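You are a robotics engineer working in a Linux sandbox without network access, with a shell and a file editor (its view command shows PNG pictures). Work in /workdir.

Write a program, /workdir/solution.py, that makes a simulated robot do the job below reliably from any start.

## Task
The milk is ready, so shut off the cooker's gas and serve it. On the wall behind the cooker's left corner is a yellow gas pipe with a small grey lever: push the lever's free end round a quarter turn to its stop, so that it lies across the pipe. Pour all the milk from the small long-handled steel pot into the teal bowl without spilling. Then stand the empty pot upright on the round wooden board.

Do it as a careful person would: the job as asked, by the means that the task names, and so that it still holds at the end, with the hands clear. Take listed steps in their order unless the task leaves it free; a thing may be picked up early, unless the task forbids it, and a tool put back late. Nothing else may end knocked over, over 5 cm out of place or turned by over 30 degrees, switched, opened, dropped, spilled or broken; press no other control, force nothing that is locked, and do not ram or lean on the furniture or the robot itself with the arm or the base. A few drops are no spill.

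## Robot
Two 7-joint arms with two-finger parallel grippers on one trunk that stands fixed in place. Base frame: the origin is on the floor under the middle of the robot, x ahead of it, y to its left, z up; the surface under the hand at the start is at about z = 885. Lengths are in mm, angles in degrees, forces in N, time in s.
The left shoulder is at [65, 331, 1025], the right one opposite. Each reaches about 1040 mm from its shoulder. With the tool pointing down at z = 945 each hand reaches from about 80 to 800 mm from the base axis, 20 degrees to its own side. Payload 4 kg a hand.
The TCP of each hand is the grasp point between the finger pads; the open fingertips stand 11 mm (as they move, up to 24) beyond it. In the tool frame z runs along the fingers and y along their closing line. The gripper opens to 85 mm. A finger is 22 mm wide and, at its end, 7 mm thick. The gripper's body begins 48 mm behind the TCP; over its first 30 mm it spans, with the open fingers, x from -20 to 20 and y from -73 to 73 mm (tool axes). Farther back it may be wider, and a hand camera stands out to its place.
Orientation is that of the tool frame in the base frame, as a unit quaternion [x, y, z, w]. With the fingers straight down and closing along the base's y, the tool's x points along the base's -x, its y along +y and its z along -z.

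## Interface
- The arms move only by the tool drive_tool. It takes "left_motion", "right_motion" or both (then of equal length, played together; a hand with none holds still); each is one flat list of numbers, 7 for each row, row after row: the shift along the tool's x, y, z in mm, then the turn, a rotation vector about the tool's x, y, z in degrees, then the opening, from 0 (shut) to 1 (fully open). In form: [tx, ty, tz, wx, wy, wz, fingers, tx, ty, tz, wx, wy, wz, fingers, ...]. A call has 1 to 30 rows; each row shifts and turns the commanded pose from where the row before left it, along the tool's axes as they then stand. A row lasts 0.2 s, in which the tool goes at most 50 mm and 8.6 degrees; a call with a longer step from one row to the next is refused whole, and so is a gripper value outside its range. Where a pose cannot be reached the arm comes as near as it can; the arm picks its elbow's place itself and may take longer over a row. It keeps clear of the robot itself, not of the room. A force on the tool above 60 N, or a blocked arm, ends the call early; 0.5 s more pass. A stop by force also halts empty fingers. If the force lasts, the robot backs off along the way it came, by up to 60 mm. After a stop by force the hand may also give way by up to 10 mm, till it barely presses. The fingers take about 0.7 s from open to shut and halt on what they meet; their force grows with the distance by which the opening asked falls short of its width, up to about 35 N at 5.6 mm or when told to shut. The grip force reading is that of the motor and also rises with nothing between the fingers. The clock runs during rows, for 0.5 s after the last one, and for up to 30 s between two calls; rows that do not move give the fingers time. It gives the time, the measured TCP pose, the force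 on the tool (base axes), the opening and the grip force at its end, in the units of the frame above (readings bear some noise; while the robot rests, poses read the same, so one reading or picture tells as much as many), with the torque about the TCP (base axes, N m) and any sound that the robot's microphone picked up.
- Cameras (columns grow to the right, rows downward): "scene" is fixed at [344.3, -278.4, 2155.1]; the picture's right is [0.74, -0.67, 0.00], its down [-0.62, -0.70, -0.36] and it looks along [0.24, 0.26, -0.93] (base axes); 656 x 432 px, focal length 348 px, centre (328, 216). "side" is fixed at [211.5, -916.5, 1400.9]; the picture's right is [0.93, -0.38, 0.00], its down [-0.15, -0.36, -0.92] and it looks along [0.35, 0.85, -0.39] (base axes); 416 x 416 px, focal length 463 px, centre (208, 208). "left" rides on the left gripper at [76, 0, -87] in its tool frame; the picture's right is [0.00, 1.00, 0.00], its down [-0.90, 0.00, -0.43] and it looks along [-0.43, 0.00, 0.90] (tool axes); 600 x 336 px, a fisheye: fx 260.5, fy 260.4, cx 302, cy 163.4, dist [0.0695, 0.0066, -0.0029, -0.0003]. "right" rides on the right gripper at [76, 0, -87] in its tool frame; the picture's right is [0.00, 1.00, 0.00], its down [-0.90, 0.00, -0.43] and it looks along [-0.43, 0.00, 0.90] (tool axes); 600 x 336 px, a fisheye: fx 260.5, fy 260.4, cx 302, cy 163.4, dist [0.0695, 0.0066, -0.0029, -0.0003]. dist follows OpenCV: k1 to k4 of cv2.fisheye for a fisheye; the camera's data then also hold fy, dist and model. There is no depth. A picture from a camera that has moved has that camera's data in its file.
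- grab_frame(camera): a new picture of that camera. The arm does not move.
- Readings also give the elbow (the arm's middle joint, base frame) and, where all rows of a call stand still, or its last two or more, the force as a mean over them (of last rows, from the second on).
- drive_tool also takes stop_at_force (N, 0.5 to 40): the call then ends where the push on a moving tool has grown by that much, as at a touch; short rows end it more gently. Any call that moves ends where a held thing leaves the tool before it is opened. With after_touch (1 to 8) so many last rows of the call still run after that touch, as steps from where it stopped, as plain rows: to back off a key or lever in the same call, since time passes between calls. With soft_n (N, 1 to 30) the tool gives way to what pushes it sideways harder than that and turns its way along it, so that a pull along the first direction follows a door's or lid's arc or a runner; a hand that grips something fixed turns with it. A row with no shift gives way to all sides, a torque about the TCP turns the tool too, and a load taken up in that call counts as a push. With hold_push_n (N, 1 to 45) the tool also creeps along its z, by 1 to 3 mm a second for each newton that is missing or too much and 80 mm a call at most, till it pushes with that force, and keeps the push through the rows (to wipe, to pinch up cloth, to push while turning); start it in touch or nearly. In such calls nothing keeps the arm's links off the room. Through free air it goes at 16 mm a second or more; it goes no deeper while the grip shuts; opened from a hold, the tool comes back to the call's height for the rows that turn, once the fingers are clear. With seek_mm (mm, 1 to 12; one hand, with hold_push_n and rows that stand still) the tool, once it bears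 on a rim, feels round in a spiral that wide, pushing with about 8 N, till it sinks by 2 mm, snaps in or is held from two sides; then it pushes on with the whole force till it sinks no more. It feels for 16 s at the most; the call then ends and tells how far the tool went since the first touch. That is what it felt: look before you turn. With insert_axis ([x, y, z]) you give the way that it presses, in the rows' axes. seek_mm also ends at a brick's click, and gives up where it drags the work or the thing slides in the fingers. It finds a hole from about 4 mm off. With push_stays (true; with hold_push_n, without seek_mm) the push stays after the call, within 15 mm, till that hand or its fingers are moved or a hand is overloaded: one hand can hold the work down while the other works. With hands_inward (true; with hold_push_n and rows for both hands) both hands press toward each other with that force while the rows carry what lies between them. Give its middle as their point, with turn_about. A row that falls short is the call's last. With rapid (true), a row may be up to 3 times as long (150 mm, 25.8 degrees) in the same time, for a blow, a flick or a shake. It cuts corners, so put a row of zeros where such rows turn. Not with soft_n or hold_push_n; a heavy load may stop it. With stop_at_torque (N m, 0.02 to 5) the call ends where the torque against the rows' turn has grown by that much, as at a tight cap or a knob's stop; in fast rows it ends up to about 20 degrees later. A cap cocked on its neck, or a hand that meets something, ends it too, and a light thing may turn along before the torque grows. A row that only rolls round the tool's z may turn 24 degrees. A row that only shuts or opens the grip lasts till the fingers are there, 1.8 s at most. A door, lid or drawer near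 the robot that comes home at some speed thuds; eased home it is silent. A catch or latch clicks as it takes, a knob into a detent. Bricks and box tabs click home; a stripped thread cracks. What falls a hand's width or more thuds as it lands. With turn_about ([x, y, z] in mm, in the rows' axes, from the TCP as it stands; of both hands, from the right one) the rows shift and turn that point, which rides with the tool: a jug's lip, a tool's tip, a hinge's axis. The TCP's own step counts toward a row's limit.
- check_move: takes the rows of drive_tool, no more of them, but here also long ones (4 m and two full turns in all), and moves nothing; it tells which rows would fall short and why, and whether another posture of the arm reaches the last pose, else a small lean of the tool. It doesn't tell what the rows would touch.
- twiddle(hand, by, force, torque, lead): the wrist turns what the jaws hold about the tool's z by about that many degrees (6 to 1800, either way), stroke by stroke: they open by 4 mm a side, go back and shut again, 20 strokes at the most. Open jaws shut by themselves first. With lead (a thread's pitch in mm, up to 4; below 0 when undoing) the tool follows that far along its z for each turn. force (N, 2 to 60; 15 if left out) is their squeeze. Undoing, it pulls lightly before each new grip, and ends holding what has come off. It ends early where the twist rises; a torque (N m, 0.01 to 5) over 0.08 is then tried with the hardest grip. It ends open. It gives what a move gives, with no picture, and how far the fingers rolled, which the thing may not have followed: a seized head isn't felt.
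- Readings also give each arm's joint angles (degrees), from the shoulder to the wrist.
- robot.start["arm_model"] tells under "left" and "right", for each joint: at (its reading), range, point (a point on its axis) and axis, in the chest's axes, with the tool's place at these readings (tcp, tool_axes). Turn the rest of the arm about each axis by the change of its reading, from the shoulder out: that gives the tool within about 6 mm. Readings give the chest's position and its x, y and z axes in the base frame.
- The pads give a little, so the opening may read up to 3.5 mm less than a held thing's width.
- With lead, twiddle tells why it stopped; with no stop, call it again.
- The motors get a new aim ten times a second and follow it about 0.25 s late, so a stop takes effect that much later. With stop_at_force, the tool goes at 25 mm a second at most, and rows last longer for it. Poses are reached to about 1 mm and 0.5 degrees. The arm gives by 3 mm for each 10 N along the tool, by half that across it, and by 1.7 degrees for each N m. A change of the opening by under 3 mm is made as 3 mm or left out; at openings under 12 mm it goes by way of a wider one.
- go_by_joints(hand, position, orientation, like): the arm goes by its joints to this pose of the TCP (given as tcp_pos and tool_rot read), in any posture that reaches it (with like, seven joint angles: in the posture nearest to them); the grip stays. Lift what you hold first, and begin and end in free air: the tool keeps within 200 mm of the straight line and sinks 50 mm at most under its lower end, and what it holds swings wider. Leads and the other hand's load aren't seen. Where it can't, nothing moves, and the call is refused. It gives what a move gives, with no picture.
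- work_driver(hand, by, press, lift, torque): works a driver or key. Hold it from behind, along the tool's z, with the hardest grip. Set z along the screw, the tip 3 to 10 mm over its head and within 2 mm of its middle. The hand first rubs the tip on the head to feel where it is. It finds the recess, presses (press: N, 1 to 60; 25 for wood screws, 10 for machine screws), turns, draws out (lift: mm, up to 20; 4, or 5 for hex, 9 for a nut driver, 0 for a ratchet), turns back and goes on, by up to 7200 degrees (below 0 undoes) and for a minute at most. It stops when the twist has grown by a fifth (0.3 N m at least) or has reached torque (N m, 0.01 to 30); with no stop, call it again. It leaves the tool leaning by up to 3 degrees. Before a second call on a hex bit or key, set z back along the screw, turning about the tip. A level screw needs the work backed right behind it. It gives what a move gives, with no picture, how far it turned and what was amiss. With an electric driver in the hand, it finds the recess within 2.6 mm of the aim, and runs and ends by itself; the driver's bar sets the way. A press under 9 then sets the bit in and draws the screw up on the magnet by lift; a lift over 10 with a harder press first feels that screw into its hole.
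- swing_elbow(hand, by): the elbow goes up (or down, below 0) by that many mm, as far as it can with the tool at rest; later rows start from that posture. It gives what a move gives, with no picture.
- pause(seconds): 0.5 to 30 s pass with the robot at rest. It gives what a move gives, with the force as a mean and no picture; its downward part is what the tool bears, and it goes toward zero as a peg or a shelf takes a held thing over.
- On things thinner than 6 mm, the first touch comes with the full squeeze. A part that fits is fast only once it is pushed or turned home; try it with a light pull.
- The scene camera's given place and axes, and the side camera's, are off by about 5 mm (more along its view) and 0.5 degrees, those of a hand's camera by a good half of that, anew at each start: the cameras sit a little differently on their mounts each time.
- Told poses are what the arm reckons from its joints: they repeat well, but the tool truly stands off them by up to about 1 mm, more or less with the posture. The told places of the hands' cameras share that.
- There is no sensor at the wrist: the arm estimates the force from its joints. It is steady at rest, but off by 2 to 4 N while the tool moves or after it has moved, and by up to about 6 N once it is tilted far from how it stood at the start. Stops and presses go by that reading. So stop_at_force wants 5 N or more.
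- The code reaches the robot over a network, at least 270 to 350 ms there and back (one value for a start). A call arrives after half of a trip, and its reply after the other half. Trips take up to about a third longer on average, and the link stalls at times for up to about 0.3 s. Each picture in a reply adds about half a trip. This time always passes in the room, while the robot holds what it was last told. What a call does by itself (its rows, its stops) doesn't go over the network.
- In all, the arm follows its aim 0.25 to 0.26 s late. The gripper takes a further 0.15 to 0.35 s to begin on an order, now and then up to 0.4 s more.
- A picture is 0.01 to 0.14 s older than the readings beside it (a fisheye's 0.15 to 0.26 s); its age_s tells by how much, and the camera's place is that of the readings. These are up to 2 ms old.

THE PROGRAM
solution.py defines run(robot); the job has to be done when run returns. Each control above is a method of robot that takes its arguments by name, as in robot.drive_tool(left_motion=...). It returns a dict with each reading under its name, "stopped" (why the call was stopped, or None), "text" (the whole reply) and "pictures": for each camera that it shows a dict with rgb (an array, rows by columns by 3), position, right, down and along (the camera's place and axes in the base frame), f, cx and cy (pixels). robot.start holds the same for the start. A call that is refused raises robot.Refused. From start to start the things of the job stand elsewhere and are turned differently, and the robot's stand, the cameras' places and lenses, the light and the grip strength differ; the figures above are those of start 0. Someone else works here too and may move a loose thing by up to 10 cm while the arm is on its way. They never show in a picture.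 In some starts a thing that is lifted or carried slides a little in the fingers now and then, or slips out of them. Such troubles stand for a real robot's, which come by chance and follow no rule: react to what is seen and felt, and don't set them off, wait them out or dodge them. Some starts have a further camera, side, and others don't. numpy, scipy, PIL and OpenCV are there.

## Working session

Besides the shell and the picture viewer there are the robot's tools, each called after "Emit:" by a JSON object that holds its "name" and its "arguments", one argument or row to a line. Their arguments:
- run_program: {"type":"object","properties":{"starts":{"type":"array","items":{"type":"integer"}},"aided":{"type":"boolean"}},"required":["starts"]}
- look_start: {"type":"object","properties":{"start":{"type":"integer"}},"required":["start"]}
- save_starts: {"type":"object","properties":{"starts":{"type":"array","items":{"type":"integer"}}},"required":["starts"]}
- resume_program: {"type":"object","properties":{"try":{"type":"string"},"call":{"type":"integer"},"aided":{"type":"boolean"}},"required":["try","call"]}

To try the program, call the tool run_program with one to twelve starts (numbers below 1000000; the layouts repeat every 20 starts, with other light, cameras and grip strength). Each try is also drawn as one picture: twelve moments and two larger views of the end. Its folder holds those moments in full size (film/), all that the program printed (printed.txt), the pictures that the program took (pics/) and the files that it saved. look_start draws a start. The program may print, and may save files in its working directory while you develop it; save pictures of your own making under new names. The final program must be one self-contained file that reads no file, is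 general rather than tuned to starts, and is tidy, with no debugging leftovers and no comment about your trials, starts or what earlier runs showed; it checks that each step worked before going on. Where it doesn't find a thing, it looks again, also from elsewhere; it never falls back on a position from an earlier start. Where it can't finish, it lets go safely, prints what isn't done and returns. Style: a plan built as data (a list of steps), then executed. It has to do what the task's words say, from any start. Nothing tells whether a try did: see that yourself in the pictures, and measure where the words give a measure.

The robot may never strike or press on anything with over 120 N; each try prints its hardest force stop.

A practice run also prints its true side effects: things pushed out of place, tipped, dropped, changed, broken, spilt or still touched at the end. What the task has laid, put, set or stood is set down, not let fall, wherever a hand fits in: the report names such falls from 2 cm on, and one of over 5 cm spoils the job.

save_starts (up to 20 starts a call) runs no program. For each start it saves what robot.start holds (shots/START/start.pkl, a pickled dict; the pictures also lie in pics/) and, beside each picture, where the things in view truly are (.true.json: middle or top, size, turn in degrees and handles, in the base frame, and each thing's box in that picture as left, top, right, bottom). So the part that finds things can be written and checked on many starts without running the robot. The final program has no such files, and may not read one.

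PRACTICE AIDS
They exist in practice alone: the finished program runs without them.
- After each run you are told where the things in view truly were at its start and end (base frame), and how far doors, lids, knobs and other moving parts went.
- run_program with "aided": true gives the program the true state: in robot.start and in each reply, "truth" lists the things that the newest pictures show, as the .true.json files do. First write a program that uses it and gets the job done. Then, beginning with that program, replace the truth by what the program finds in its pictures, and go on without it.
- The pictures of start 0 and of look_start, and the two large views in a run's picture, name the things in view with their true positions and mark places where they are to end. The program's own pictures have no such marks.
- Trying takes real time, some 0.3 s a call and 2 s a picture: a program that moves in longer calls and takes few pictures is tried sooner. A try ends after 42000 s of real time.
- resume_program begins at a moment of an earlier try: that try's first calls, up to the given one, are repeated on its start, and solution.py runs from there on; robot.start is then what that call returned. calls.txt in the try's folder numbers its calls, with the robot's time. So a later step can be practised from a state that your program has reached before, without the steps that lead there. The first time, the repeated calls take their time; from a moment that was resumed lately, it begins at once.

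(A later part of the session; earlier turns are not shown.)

```bash
cd /workdir; mkdir -p dev out; cat > dev/common.py <<'E'
import pickle, json, glob, numpy as np, cv2
def load(n):
    return pickle.load(open(f'/workdir/shots/{n}/start.pkl','rb'))
def truth(n):
    d={}
    for f in glob.glob(f'/workdir/shots/{n}/pics/*.true.json'):
        for t in json.load(open(f))['things']:
            d.setdefault(t['name'],t)
    return d
def save(name,rgb):
    cv2.imwrite('/workdir/out/'+name,cv2.cvtColor(np.ascontiguousarray(rgb),cv2.COLOR_RGB2BGR))
def grid(ims,cols):
    h=max(i.shape[0] for i in ims); w=max(i.shape[1] for i in ims)
    rows=(len(ims)+cols-1)//cols
    G=np.zeros((rows*h,cols*w,3),np.uint8)
    for k,i in enumerate(ims):
        G[k//cols*h:k//cols*h+i.shape[0],k%cols*w:k%cols*w+i.shape[1]]=i
    return G
def up(im,s): return cv2.resize(im,None,fx=s,fy=s,interpolation=cv2.INTER_CUBIC)
def label(im,t):
    im=np.ascontiguousarray(im).copy(); cv2.putText(im,str(t),(4,16),0,0.55,(255,255,0),2); return im
E
cd dev; python3 -c "
from common import *
for n in range(20):
    s=load(n);t=truth(n)
    print(n,list(s['pictures']),'L',s['left_tcp_pos'],'R',s['right_tcp_pos'],s['chest position'], 'scene',s['pictures']['scene']['position'],s['pictures']['scene']['f'])
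    for k in t:
        if k in('small pot','bowl','round serving board','stove kettle'): print('    ',k,t[k]['centre'],t[k]['size'],t[k]['yaw'],t[k]['foot_top_z'],t[k].get('handles'))
        elif 'valve' in k or k=='right french door': print('    ',k,t[k]['pivot'],t[k]['axis'],t[k]['handles'],t[k]['now'])
        elif 'knob' in k: print('    ',k,t[k]['now'],end='')
        elif k not in ('kettle lid','ignition button','french door lever'): print('  ??',t[k])
    print()
s=load(0)
save('a.png',up(s['pictures']['scene']['rgb'],2.4))
save('b.png',up(s['pictures']['side']['rgb'],2.6))
save('c.png',up(s['pictures']['right']['rgb'],2.6))
"
```

```text
0 ['scene', 'right', 'left', 'side'] L [240.5, 770.0, 1202.8] R [353.6, -131.4, 1202.7] [0.0, -0.0, 1024.7] scene [ 344.3 -278.4 2155.1] 348.2
     cooker gas valve [846.0, 510.0, 1020.0] [-1.0, 0.0, 0.0] [[822.0, 510.0, 1065.0]] 90.0
     small pot [685.0, -40.0, 948.0] [177.0, 104.0, 65.0] 0.0 [915.0, 980.0] None
     bowl [398.0, -382.0, 922.0] [148.0, 141.0, 63.0] 47.0 [890.0, 953.0] None
     round serving board [621.0, -332.0, 898.0] [160.0, 160.0, 16.0] -20.0 [890.0, 906.0] None
     right french door [840.0, 620.0, 0.0] [0.0, 0.0, 1.0] [[198.0, 512.0, 1040.0], [185.0, 634.0, 1040.0]] 96.0
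     front right burner knob 0.0     back right burner knob 0.0     stove kettle [455.0, 230.0, 1002.0] [181.0, 155.0, 175.0] 80.0 [915.0, 1090.0] [[457.0, 243.0, 1080.0]]

1 ['scene', 'right', 'left', 'side'] L [261.2, 760.3, 1203.2] R [350.3, -138.6, 1241.6] [-0.1, -0.1, 1024.7] scene [ 494.3   90.6 2220.4] 579.7
     cooker gas valve [846.0, 460.0, 1020.0] [-1.0, 0.0, 0.0] [[822.0, 460.0, 1065.0]] 90.0
     small pot [685.0, -90.0, 948.0] [177.0, 104.0, 65.0] 0.0 [915.0, 980.0] None
     bowl [369.0, -368.0, 922.0] [148.0, 141.0, 63.0] 180.0 [890.0, 953.0] None
     round serving board [560.0, -360.0, 898.0] [160.0, 160.0, 16.0] -90.0 [890.0, 906.0] None
     right french door [840.0, 570.0, 0.0] [0.0, 0.0, 1.0] [[198.0, 462.0, 1040.0], [185.0, 584.0, 1040.0]] 96.0
     stove kettle [455.0, 180.0, 1002.0] [181.0, 155.0, 175.0] 80.0 [915.0, 1090.0] [[457.0, 193.0, 1080.0]]
     front right burner knob 0.0
2 ['scene', 'right', 'left', 'side'] L [277.2, 752.7, 1202.5] R [352.8, -132.6, 1233.2] [0.1, 0.2, 1024.8] scene [ 366.1  -10.8 2277.9] 587.0
     cooker gas valve [896.0, 460.0, 1020.0] [-1.0, 0.0, 0.0] [[872.0, 460.0, 1065.0]] 90.0
     small pot [735.0, -90.0, 948.0] [177.0, 104.0, 65.0] 0.0 [915.0, 980.0] None
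     bowl [476.0, -501.0, 922.0] [148.0, 141.0, 63.0] 35.0 [890.0, 953.0] None
     round serving board [701.0, -376.0, 898.0] [160.0, 160.0, 16.0] -90.0 [890.0, 906.0] None
     right french door [890.0, 570.0, 0.0] [0.0, 0.0, 1.0] [[248.0, 462.0, 1040.0], [235.0, 584.0, 1040.0]] 96.0
     front right burner knob 0.0     stove kettle [505.0, 180.0, 1002.0] [181.0, 155.0, 175.0] 80.0 [915.0, 1090.0] [[507.0, 193.0, 1080.0]]
     back right burner knob 0.0
3 ['scene', 'right', 'left', 'side'] L [212.2, 645.0, 1225.5] R [346.7, -147.0, 1203.4] [0.1, -0.1, 1024.8] scene [ 471.9  -54.7 2221. ] 366.9
     cooker gas valve [896.0, 460.0, 1020.0] [-1.0, 0.0, 0.0] [[872.0, 460.0, 1065.0]] 90.0
     small pot [735.0, -90.0, 948.0] [177.0, 104.0, 65.0] 0.0 [915.0, 980.0] None
     bowl [377.0, -330.0, 922.0] [148.0, 141.0, 63.0] -90.0 [890.0, 953.0] None
     round serving board [558.0, -427.0, 898.0] [160.0, 160.0, 16.0] 88.0 [890.0, 906.0] None
     front right burner knob 0.0     back right burner knob 0.0     right french door [890.0, 570.0, 0.0] [0.0, 0.0, 1.0] [[248.0, 462.0, 1040.0], [235.0, 584.0, 1040.0]] 96.0
     stove kettle [505.0, 180.0, 1002.0] [181.0, 155.0, 175.0] 80.0 [915.0, 1090.0] [[507.0, 193.0, 1080.0]]

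4 ['scene', 'right', 'left', 'side'] L [321.8, 194.9, 1202.9] R [349.5, -138.9, 1202.5] [-0.2, 0.1, 1024.8] scene [ 430.7 -392.7 2096.9] 319.0
     cooker gas valve [796.0, 460.0, 1020.0] [-1.0, 0.0, 0.0] [[772.0, 460.0, 1065.0]] 90.0
     small pot [635.0, -90.0, 948.0] [177.0, 104.0, 65.0] 0.0 [915.0, 980.0] None
     bowl [382.0, -482.0, 922.0] [148.0, 141.0, 63.0] -18.0 [890.0, 953.0] None
     round serving board [615.0, -319.0, 898.0] [160.0, 160.0, 16.0] 84.0 [890.0, 906.0] None
     stove kettle [405.0, 180.0, 1002.0] [181.0, 155.0, 175.0] 80.0 [915.0, 1090.0] [[407.0, 193.0, 1080.0]]
     front left burner knob 0.0     oven knob 0.0     front right burner knob 0.0     back left burner knob 0.0     back right burner knob 0.0     right french door [790.0, 570.0, 0.0] [0.0, 0.0, 1.0] [[148.0, 462.0, 1040.0], [135.0, 584.0, 1040.0]] 96.0

5 ['scene', 'right', 'left', 'side'] L [211.0, 645.9, 1232.7] R [344.0, -152.4, 1203.0] [-0.1, -0.1, 1024.8] scene [ 377.  -207.5 2181.9] 347.4
     cooker gas valve [896.0, 460.0, 1020.0] [-1.0, 0.0, 0.0] [[872.0, 460.0, 1065.0]] 90.0
     small pot [735.0, -90.0, 948.0] [177.0, 104.0, 65.0] 0.0 [915.0, 980.0] None
     bowl [378.0, -330.0, 922.0] [148.0, 141.0, 63.0] -90.0 [890.0, 953.0] None
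     round serving board [565.0, -415.0, 898.0] [160.0, 160.0, 16.0] 7.0 [890.0, 906.0] None
     front right burner knob 0.0     back right burner knob 0.0     right french door [890.0, 570.0, 0.0] [0.0, 0.0, 1.0] [[248.0, 462.0, 1040.0], [235.0, 584.0, 1040.0]] 96.0
     stove kettle [505.0, 180.0, 1002.0] [181.0, 155.0, 175.0] 80.0 [915.0, 1090.0] [[507.0, 193.0, 1080.0]]

6 ['scene', 'right', 'left', 'side'] L [222.7, 640.3, 1203.1] R [342.6, -156.0, 1202.8] [0.0, 0.1, 1024.7] scene [ 312.6 -320.1 2167.1] 363.2
     cooker gas valve [896.0, 460.0, 1020.0] [-1.0, 0.0, 0.0] [[872.0, 460.0, 1065.0]] 90.0
     small pot [735.0, -90.0, 948.0] [177.0, 104.0, 65.0] 0.0 [915.0, 980.0] None
     bowl [421.0, -433.0, 922.0] [148.0, 141.0, 63.0] -20.0 [890.0, 953.0] None
     round serving board [616.0, -492.0, 898.0] [160.0, 160.0, 16.0] 179.0 [890.0, 906.0] None
     front right burner knob 0.0     right french door [890.0, 570.0, 0.0] [0.0, 0.0, 1.0] [[248.0, 462.0, 1040.0], [235.0, 584.0, 1040.0]] 96.0
     back right burner knob 0.0     stove kettle [505.0, 180.0, 1002.0] [181.0, 155.0, 175.0] 80.0 [915.0, 1090.0] [[507.0, 193.0, 1080.0]]

7 ['scene', 'right', 'left', 'side'] L [377.0, 263.3, 1202.9] R [369.7, -72.5, 1202.8] [0.0, -0.1, 1024.7] scene [ 203.8   13.1 2096.1] 546.6
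     cooker gas valve [796.0, 510.0, 1020.0] [-1.0, 0.0, 0.0] [[772.0, 510.0, 1065.0]] 90.0
     small pot [635.0, -40.0, 948.0] [177.0, 104.0, 65.0] 0.0 [915.0, 980.0] None
     bowl [341.0, -376.0, 922.0] [148.0, 141.0, 63.0] 81.0 [890.0, 953.0] None
     round serving board [608.0, -387.0, 898.0] [160.0, 160.0, 16.0] 89.0 [890.0, 906.0] None
     stove kettle [405.0, 230.0, 1002.0] [181.0, 155.0, 175.0] 80.0 [915.0, 1090.0] [[407.0, 243.0, 1080.0]]
     front right burner knob 0.0     front left burner knob 0.0     oven knob 0.0     right french door [790.0, 620.0, 0.0] [0.0, 0.0, 1.0] [[148.0, 512.0, 1040.0], [135.0, 634.0, 1040.0]] 96.0
     back left burner knob 0.0     back right burner knob 0.0
8 ['scene', 'right', 'left', 'side'] L [233.8, 633.9, 1224.8] R [347.4, -144.6, 1237.5] [0.1, 0.1, 1024.7] scene [ 411.9   62.4 2223.9] 589.2
     cooker gas valve [946.0, 410.0, 1020.0] [-1.0, 0.0, 0.0] [[922.0, 410.0, 1065.0]] 90.0
     small pot [785.0, -140.0, 948.0] [177.0, 104.0, 65.0] 0.0 [915.0, 980.0] None
     bowl [446.0, -435.0, 922.0] [148.0, 141.0, 63.0] 2.0 [890.0, 953.0] None
     round serving board [625.0, -431.0, 898.0] [160.0, 160.0, 16.0] -97.0 [890.0, 906.0] None
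     front right burner knob 0.0     stove kettle [555.0, 130.0, 1002.0] [181.0, 155.0, 175.0] 80.0 [915.0, 1090.0] [[557.0, 143.0, 1080.0]]
     back right burner knob 0.0
9 ['scene', 'right', 'left', 'side'] L [237.8, 631.9, 1231.2] R [336.0, -169.9, 1202.9] [0.0, -0.1, 1024.8] scene [ 251.8  -91.9 2210.4] 552.5
     cooker gas valve [946.0, 410.0, 1020.0] [-1.0, 0.0, 0.0] [[922.0, 410.0, 1065.0]] 90.0
     small pot [785.0, -140.0, 948.0] [177.0, 104.0, 65.0] 0.0 [915.0, 980.0] None
     bowl [523.0, -492.0, 922.0] [148.0, 141.0, 63.0] 67.0 [890.0, 953.0] None
     round serving board [717.0, -444.0, 898.0] [160.0, 160.0, 16.0] 95.0 [890.0, 906.0] None
     front right burner knob 0.0     back right burner knob 0.0     stove kettle [555.0, 130.0, 1002.0] [181.0, 155.0, 175.0] 80.0 [915.0, 1090.0] [[557.0, 143.0, 1080.0]]

10 ['scene', 'right', 'left', 'side'] L [260.4, 761.1, 1203.3] R [361.1, -105.1, 1203.0] [-0.1, -0.0, 1024.7] scene [ 469.2   79.9 2238.8] 576.2
     cooker gas valve [846.0, 460.0, 1020.0] [-1.0, 0.0, 0.0] [[822.0, 460.0, 1065.0]] 90.0
     small pot [685.0, -90.0, 948.0] [177.0, 104.0, 65.0] 0.0 [915.0, 980.0] None
     bowl [364.0, -383.0, 922.0] [148.0, 141.0, 63.0] -117.0 [890.0, 953.0] None
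     round serving board [699.0, -314.0, 898.0] [160.0, 160.0, 16.0] -92.0 [890.0, 906.0] None
     stove kettle [455.0, 180.0, 1002.0] [181.0, 155.0, 175.0] 80.0 [915.0, 1090.0] [[457.0, 193.0, 1080.0]]
     right french door [840.0, 570.0, 0.0] [0.0, 0.0, 1.0] [[198.0, 462.0, 1040.0], [185.0, 584.0, 1040.0]] 96.0
     front right burner knob 0.0     back right burner knob 0.0     back left burner knob 0.0
11 ['scene', 'right', 'left', 'side'] L [260.7, 761.2, 1203.1] R [353.9, -127.7, 1202.9] [0.1, -0.1, 1024.9] scene [ 284.3 -181.3 2160.6] 411.2
     cooker gas valve [846.0, 460.0, 1020.0] [-1.0, 0.0, 0.0] [[822.0, 460.0, 1065.0]] 90.0
     small pot [685.0, -90.0, 948.0] [177.0, 104.0, 65.0] 0.0 [915.0, 980.0] None
     bowl [461.0, -375.0, 922.0] [148.0, 141.0, 63.0] 146.0 [890.0, 953.0] None
     round serving board [671.0, -322.0, 898.0] [160.0, 160.0, 16.0] 7.0 [890.0, 906.0] None
     right french door [840.0, 570.0, 0.0] [0.0, 0.0, 1.0] [[198.0, 462.0, 1040.0], [185.0, 584.0, 1040.0]] 96.0
     front right burner knob 0.0     stove kettle [455.0, 180.0, 1002.0] [181.0, 155.0, 175.0] 80.0 [915.0, 1090.0] [[457.0, 193.0, 1080.0]]
     back right burner knob 0.0
12 ['scene', 'right', 'left', 'side'] L [207.9, 647.6, 1203.1] R [358.8, -114.5, 1203.4] [0.0, -0.1, 1024.6] scene [ 455.2 -162.8 2168.1] 330.8
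     cooker gas valve [846.0, 460.0, 1020.0] [-1.0, 0.0, 0.0] [[822.0, 460.0, 1065.0]] 90.0
     small pot [685.0, -90.0, 948.0] [177.0, 104.0, 65.0] 0.0 [915.0, 980.0] None
     bowl [336.0, -338.0, 922.0] [148.0, 141.0, 63.0] -92.0 [890.0, 953.0] None
     round serving board [529.0, -371.0, 898.0] [160.0, 160.0, 16.0] -16.0 [890.0, 906.0] None
     right french door [840.0, 570.0, 0.0] [0.0, 0.0, 1.0] [[198.0, 462.0, 1040.0], [185.0, 584.0, 1040.0]] 96.0
     stove kettle [455.0, 180.0, 1002.0] [181.0, 155.0, 175.0] 80.0 [915.0, 1090.0] [[457.0, 193.0, 1080.0]]
     front right burner knob 0.0     back right burner knob 0.0
13 ['scene', 'right', 'left', 'side'] L [330.9, 178.2, 1203.1] R [358.7, -115.3, 1202.3] [0.1, 0.1, 1024.8] scene [ 435.8 -410.3 2062.2] 344.5
     cooker gas valve [796.0, 460.0, 1020.0] [-1.0, 0.0, 0.0] [[772.0, 460.0, 1065.0]] 90.0
     small pot [635.0, -90.0, 948.0] [177.0, 104.0, 65.0] 0.0 [915.0, 980.0] None
     bowl [274.0, -330.0, 922.0] [148.0, 141.0, 63.0] -90.0 [890.0, 953.0] None
     round serving board [462.0, -394.0, 898.0] [160.0, 160.0, 16.0] 170.0 [890.0, 906.0] None
     stove kettle [405.0, 180.0, 1002.0] [181.0, 155.0, 175.0] 80.0 [915.0, 1090.0] [[407.0, 193.0, 1080.0]]
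     front left burner knob 0.0     back left burner knob 0.0     front right burner knob 0.0     oven knob 0.0     back right burner knob 0.0
14 ['scene', 'right', 'left', 'side'] L [236.4, 771.0, 1203.2] R [370.1, -66.1, 1203.3] [-0.1, -0.0, 1024.9] scene [ 436.3   29.8 2251. ] 508.5
     cooker gas valve [846.0, 510.0, 1020.0] [-1.0, 0.0, 0.0] [[822.0, 510.0, 1065.0]] 90.0
     small pot [685.0, -40.0, 948.0] [177.0, 104.0, 65.0] 0.0 [915.0, 980.0] None
     bowl [350.0, -300.0, 922.0] [148.0, 141.0, 63.0] -79.0 [890.0, 953.0] None
     round serving board [579.0, -385.0, 898.0] [160.0, 160.0, 16.0] 131.0 [890.0, 906.0] None
     right french door [840.0, 620.0, 0.0] [0.0, 0.0, 1.0] [[198.0, 512.0, 1040.0], [185.0, 634.0, 1040.0]] 96.0
     stove kettle [455.0, 230.0, 1002.0] [181.0, 155.0, 175.0] 80.0 [915.0, 1090.0] [[457.0, 243.0, 1080.0]]
     front right burner knob 0.0     back right burner knob 0.0
15 ['scene', 'right', 'left', 'side'] L [208.5, 646.8, 1203.2] R [358.5, -113.4, 1203.5] [-0.1, 0.1, 1024.7] scene [ 420.8 -130.5 2193.3] 361.8
     cooker gas valve [896.0, 460.0, 1020.0] [-1.0, 0.0, 0.0] [[872.0, 460.0, 1065.0]] 90.0
     small pot [735.0, -90.0, 948.0] [177.0, 104.0, 65.0] 0.0 [915.0, 980.0] None
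     bowl [409.0, -391.0, 922.0] [148.0, 141.0, 63.0] -120.0 [890.0, 953.0] None
     round serving board [622.0, -305.0, 898.0] [160.0, 160.0, 16.0] 85.0 [890.0, 906.0] None
     front right burner knob 0.0     stove kettle [505.0, 180.0, 1002.0] [181.0, 155.0, 175.0] 80.0 [915.0, 1090.0] [[507.0, 193.0, 1080.0]]
     back right burner knob 0.0     right french door [890.0, 570.0, 0.0] [0.0, 0.0, 1.0] [[248.0, 462.0, 1040.0], [235.0, 584.0, 1040.0]] 96.0
     back left burner knob 0.0
16 ['scene', 'right', 'left', 'side'] L [351.9, 523.1, 1203.2] R [314.5, -205.5, 1202.7] [-0.0, 0.0, 1024.7] scene [ 601.8 -184.1 2223.4] 436.0
     cooker gas valve [996.0, 260.0, 1020.0] [-1.0, 0.0, 0.0] [[972.0, 260.0, 1065.0]] 90.0
     small pot [835.0, -290.0, 948.0] [177.0, 104.0, 65.0] 0.0 [915.0, 980.0] None
     bowl [513.0, -583.0, 922.0] [148.0, 141.0, 63.0] 113.0 [890.0, 953.0] None
     round serving board [807.0, -560.0, 898.0] [160.0, 160.0, 16.0] -90.0 [890.0, 906.0] None
     back right burner knob 0.0     right french door [990.0, 370.0, 0.0] [0.0, 0.0, 1.0] [[348.0, 262.0, 1040.0], [335.0, 384.0, 1040.0]] 96.0
     stove kettle [605.0, -20.0, 1002.0] [181.0, 155.0, 175.0] 80.0 [915.0, 1090.0] [[607.0, -7.0, 1080.0]]
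     back left burner knob 0.0     front right burner knob 0.0     front left burner knob 0.0
17 ['scene', 'right', 'left', 'side'] L [291.7, 237.5, 1255.6] R [373.5, -49.1, 1203.1] [-0.1, -0.1, 1024.8] scene [ 569.4  -91.2 2183.5] 320.3
     cooker gas valve [896.0, 560.0, 1020.0] [-1.0, 0.0, 0.0] [[872.0, 560.0, 1065.0]] 90.0
     small pot [735.0, 10.0, 948.0] [177.0, 104.0, 65.0] 0.0 [915.0, 980.0] None
     bowl [461.0, -414.0, 922.0] [148.0, 141.0, 63.0] 100.0 [890.0, 953.0] None
     round serving board [696.0, -214.0, 898.0] [160.0, 160.0, 16.0] 106.0 [890.0, 906.0] None
     stove kettle [505.0, 280.0, 1002.0] [181.0, 155.0, 175.0] 80.0 [915.0, 1090.0] [[507.0, 293.0, 1080.0]]
     front right burner knob 0.0     back right burner knob 0.0     back left burner knob 0.0     front left burner knob 0.0
18 ['scene', 'right', 'left', 'side'] L [336.4, 168.7, 1202.8] R [366.3, -88.7, 1202.7] [-0.1, -0.1, 1024.9] scene [ 397.2 -314.6 2099.7] 324.8
     cooker gas valve [796.0, 460.0, 1020.0] [-1.0, 0.0, 0.0] [[772.0, 460.0, 1065.0]] 90.0
     small pot [635.0, -90.0, 948.0] [177.0, 104.0, 65.0] 0.0 [915.0, 980.0] None
     bowl [314.0, -421.0, 922.0] [148.0, 141.0, 63.0] 103.0 [890.0, 953.0] None
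     round serving board [626.0, -321.0, 898.0] [160.0, 160.0, 16.0] -171.0 [890.0, 906.0] None
     stove kettle [405.0, 180.0, 1002.0] [181.0, 155.0, 175.0] 80.0 [915.0, 1090.0] [[407.0, 193.0, 1080.0]]
     front left burner knob 0.0     back left burner knob 0.0     oven knob 0.0     front right burner knob 0.0     back right burner knob 0.0
19 ['scene', 'right', 'left', 'side'] L [345.1, 149.9, 1203.3] R [363.2, -96.9, 1203.2] [-0.0, 0.2, 1024.8] scene [ 439.5   90.1 2133.4] 525.2
     cooker gas valve [796.0, 460.0, 1020.0] [-1.0, 0.0, 0.0] [[772.0, 460.0, 1065.0]] 90.0
     small pot [635.0, -90.0, 948.0] [177.0, 104.0, 65.0] 0.0 [915.0, 980.0] None
     bowl [310.0, -406.0, 922.0] [148.0, 141.0, 63.0] 166.0 [890.0, 953.0] None
     round serving board [496.0, -360.0, 898.0] [160.0, 160.0, 16.0] -90.0 [890.0, 906.0] None
     stove kettle [405.0, 180.0, 1002.0] [181.0, 155.0, 175.0] 80.0 [915.0, 1090.0] [[407.0, 193.0, 1080.0]]
     front left burner knob 0.0     back left burner knob 0.0     front right burner knob 0.0     oven knob 0.0     back right burner knob 0.0
```

View /workdir/out/a.png

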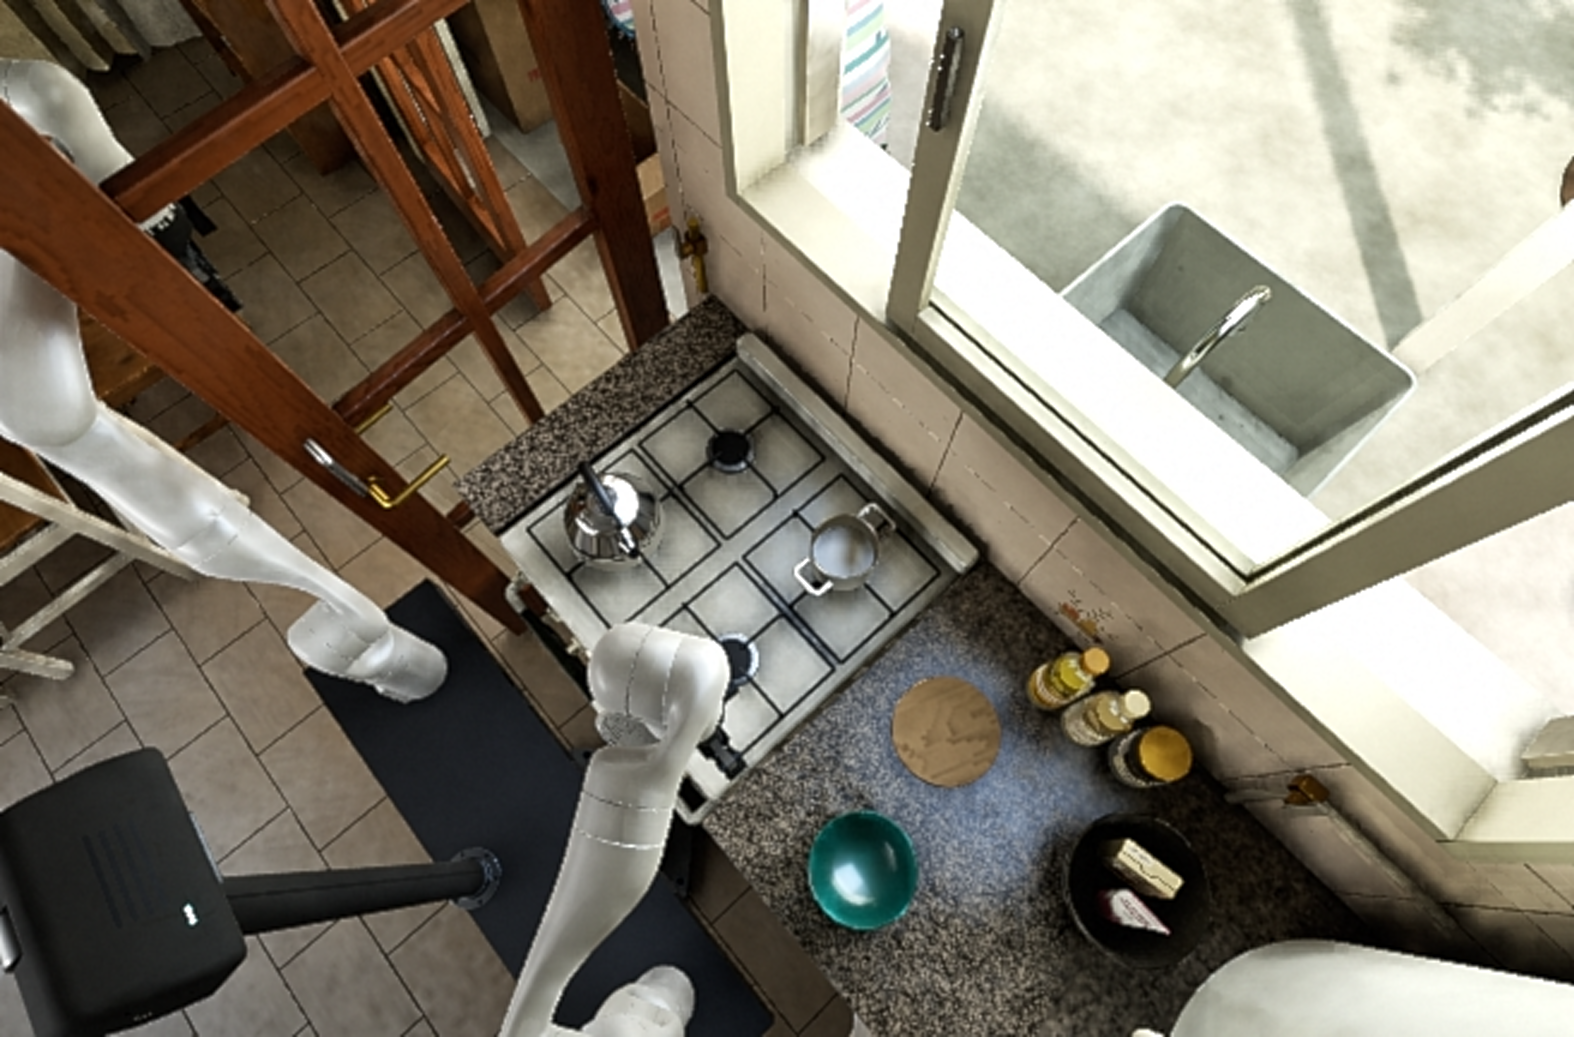

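View /workdir/out/b.png

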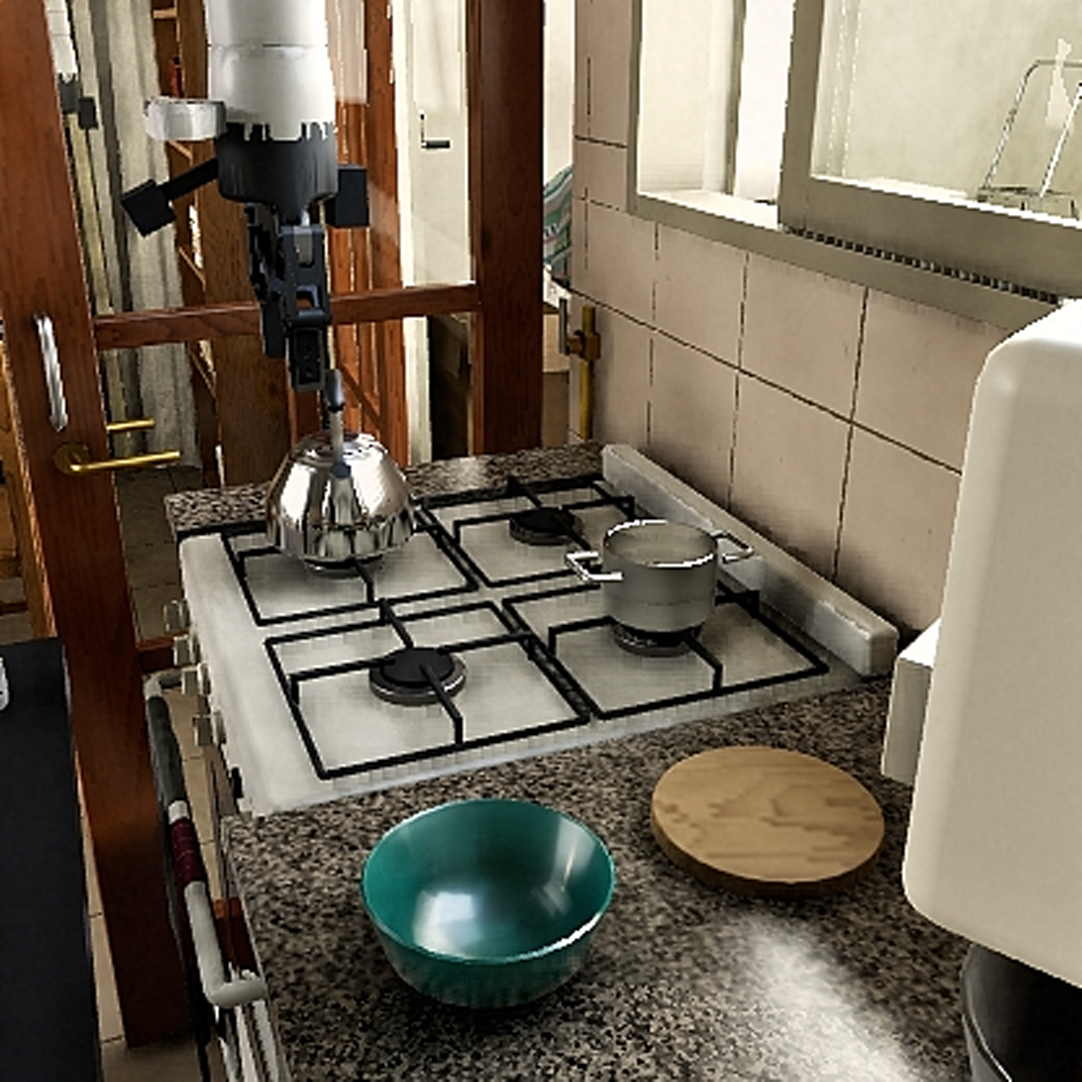

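View /workdir/out/c.png

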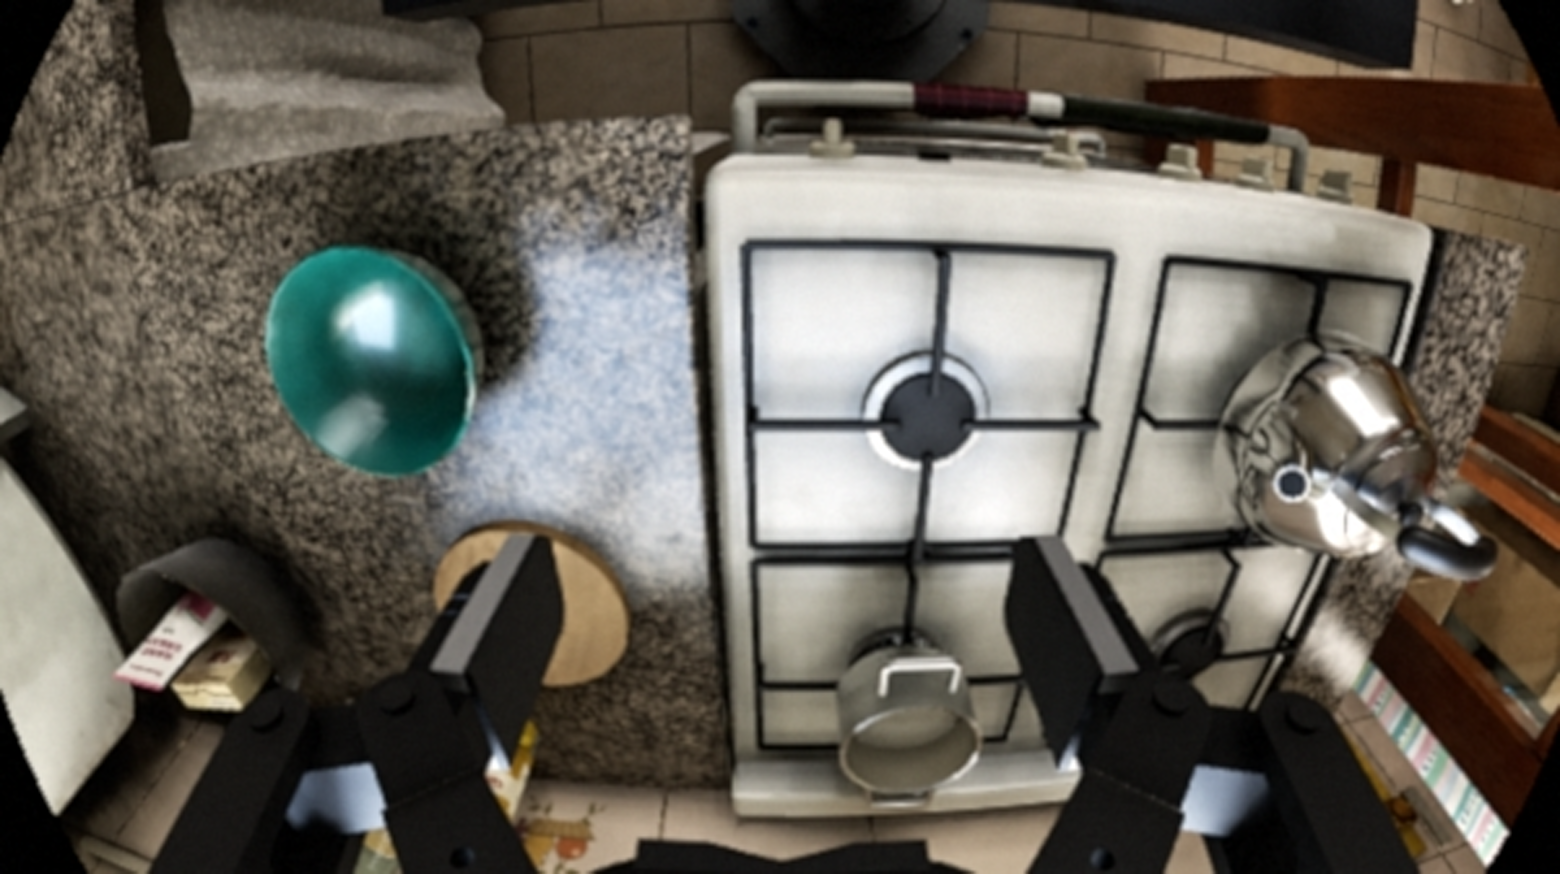

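```bash
cd /workdir/dev; python3 -c "
from common import *
S=[load(n) for n in range(20)]
for s in S: print({c:(p['rgb'].shape,p['f']) for c,p in s['pictures'].items()})
save('a.png',grid([label(cv2.resize(S[n]['pictures']['scene']['rgb'],(525,346)),n) for n in range(1,13)],3))
save('b.png',grid([label(S[n]['pictures']['side']['rgb'],n) for n in range(1,13)],4))
"
```

```text
{'scene': ((432, 656, 3), 348.2), 'right': ((336, 600, 3), 260.5), 'left': ((336, 600, 3), 260.5), 'side': ((416, 416, 3), 462.7)}
{'scene': ((432, 656, 3), 579.7), 'right': ((336, 600, 3), 260.5), 'left': ((336, 600, 3), 260.5), 'side': ((416, 416, 3), 471.9)}
{'scene': ((432, 656, 3), 587.0), 'right': ((336, 600, 3), 260.5), 'left': ((336, 600, 3), 260.5), 'side': ((416, 416, 3), 471.7)}
{'scene': ((432, 656, 3), 366.9), 'right': ((336, 600, 3), 260.5), 'left': ((336, 600, 3), 260.5), 'side': ((416, 416, 3), 460.8)}
{'scene': ((432, 656, 3), 319.0), 'right': ((336, 600, 3), 260.5), 'left': ((336, 600, 3), 260.5), 'side': ((416, 416, 3), 442.9)}
{'scene': ((432, 656, 3), 347.4), 'right': ((336, 600, 3), 260.5), 'left': ((336, 600, 3), 260.5), 'side': ((416, 416, 3), 459.8)}
{'scene': ((432, 656, 3), 363.2), 'right': ((336, 600, 3), 260.5), 'left': ((336, 600, 3), 260.5), 'side': ((416, 416, 3), 441.4)}
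{'scene': ((432, 656, 3), 546.6), 'right': ((336, 600, 3), 260.5), 'left': ((336, 600, 3), 260.5), 'side': ((416, 416, 3), 405.7)}
{'scene': ((432, 656, 3), 589.2), 'right': ((336, 600, 3), 260.5), 'left': ((336, 600, 3), 260.5), 'side': ((416, 416, 3), 425.5)}
{'scene': ((432, 656, 3), 552.5), 'right': ((336, 600, 3), 260.5), 'left': ((336, 600, 3), 260.5), 'side': ((416, 416, 3), 542.8)}
{'scene': ((432, 656, 3), 576.2), 'right': ((336, 600, 3), 260.5), 'left': ((336, 600, 3), 260.5), 'side': ((416, 416, 3), 503.5)}
{'scene': ((432, 656, 3), 411.2), 'right': ((336, 600, 3), 260.5), 'left': ((336, 600, 3), 260.5), 'side': ((416, 416, 3), 514.1)}
{'scene': ((432, 656, 3), 330.8), 'right': ((336, 600, 3), 260.5), 'left': ((336, 600, 3), 260.5), 'side': ((416, 416, 3), 528.5)}
{'scene': ((432, 656, 3), 344.5), 'right': ((336, 600, 3), 260.5), 'left': ((336, 600, 3), 260.5), 'side': ((416, 416, 3), 503.0)}
{'scene': ((432, 656, 3), 508.5), 'right': ((336, 600, 3), 260.5), 'left': ((336, 600, 3), 260.5), 'side': ((416, 416, 3), 512.6)}
{'scene': ((432, 656, 3), 361.8), 'right': ((336, 600, 3), 260.5), 'left': ((336, 600, 3), 260.5), 'side': ((416, 416, 3), 571.5)}
{'scene': ((432, 656, 3), 436.0), 'right': ((336, 600, 3), 260.5), 'left': ((336, 600, 3), 260.5), 'side': ((416, 416, 3), 442.9)}
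{'scene': ((432, 656, 3), 320.3), 'right': ((336, 600, 3), 260.5), 'left': ((336, 600, 3), 260.5), 'side': ((416, 416, 3), 447.9)}
{'scene': ((432, 656, 3), 324.8), 'right': ((336, 600, 3), 260.5), 'left': ((336, 600, 3), 260.5), 'side': ((416, 416, 3), 515.3)}
{'scene': ((432, 656, 3), 525.2), 'right': ((336, 600, 3), 260.5), 'left': ((336, 600, 3), 260.5), 'side': ((416, 416, 3), 477.4)}
```

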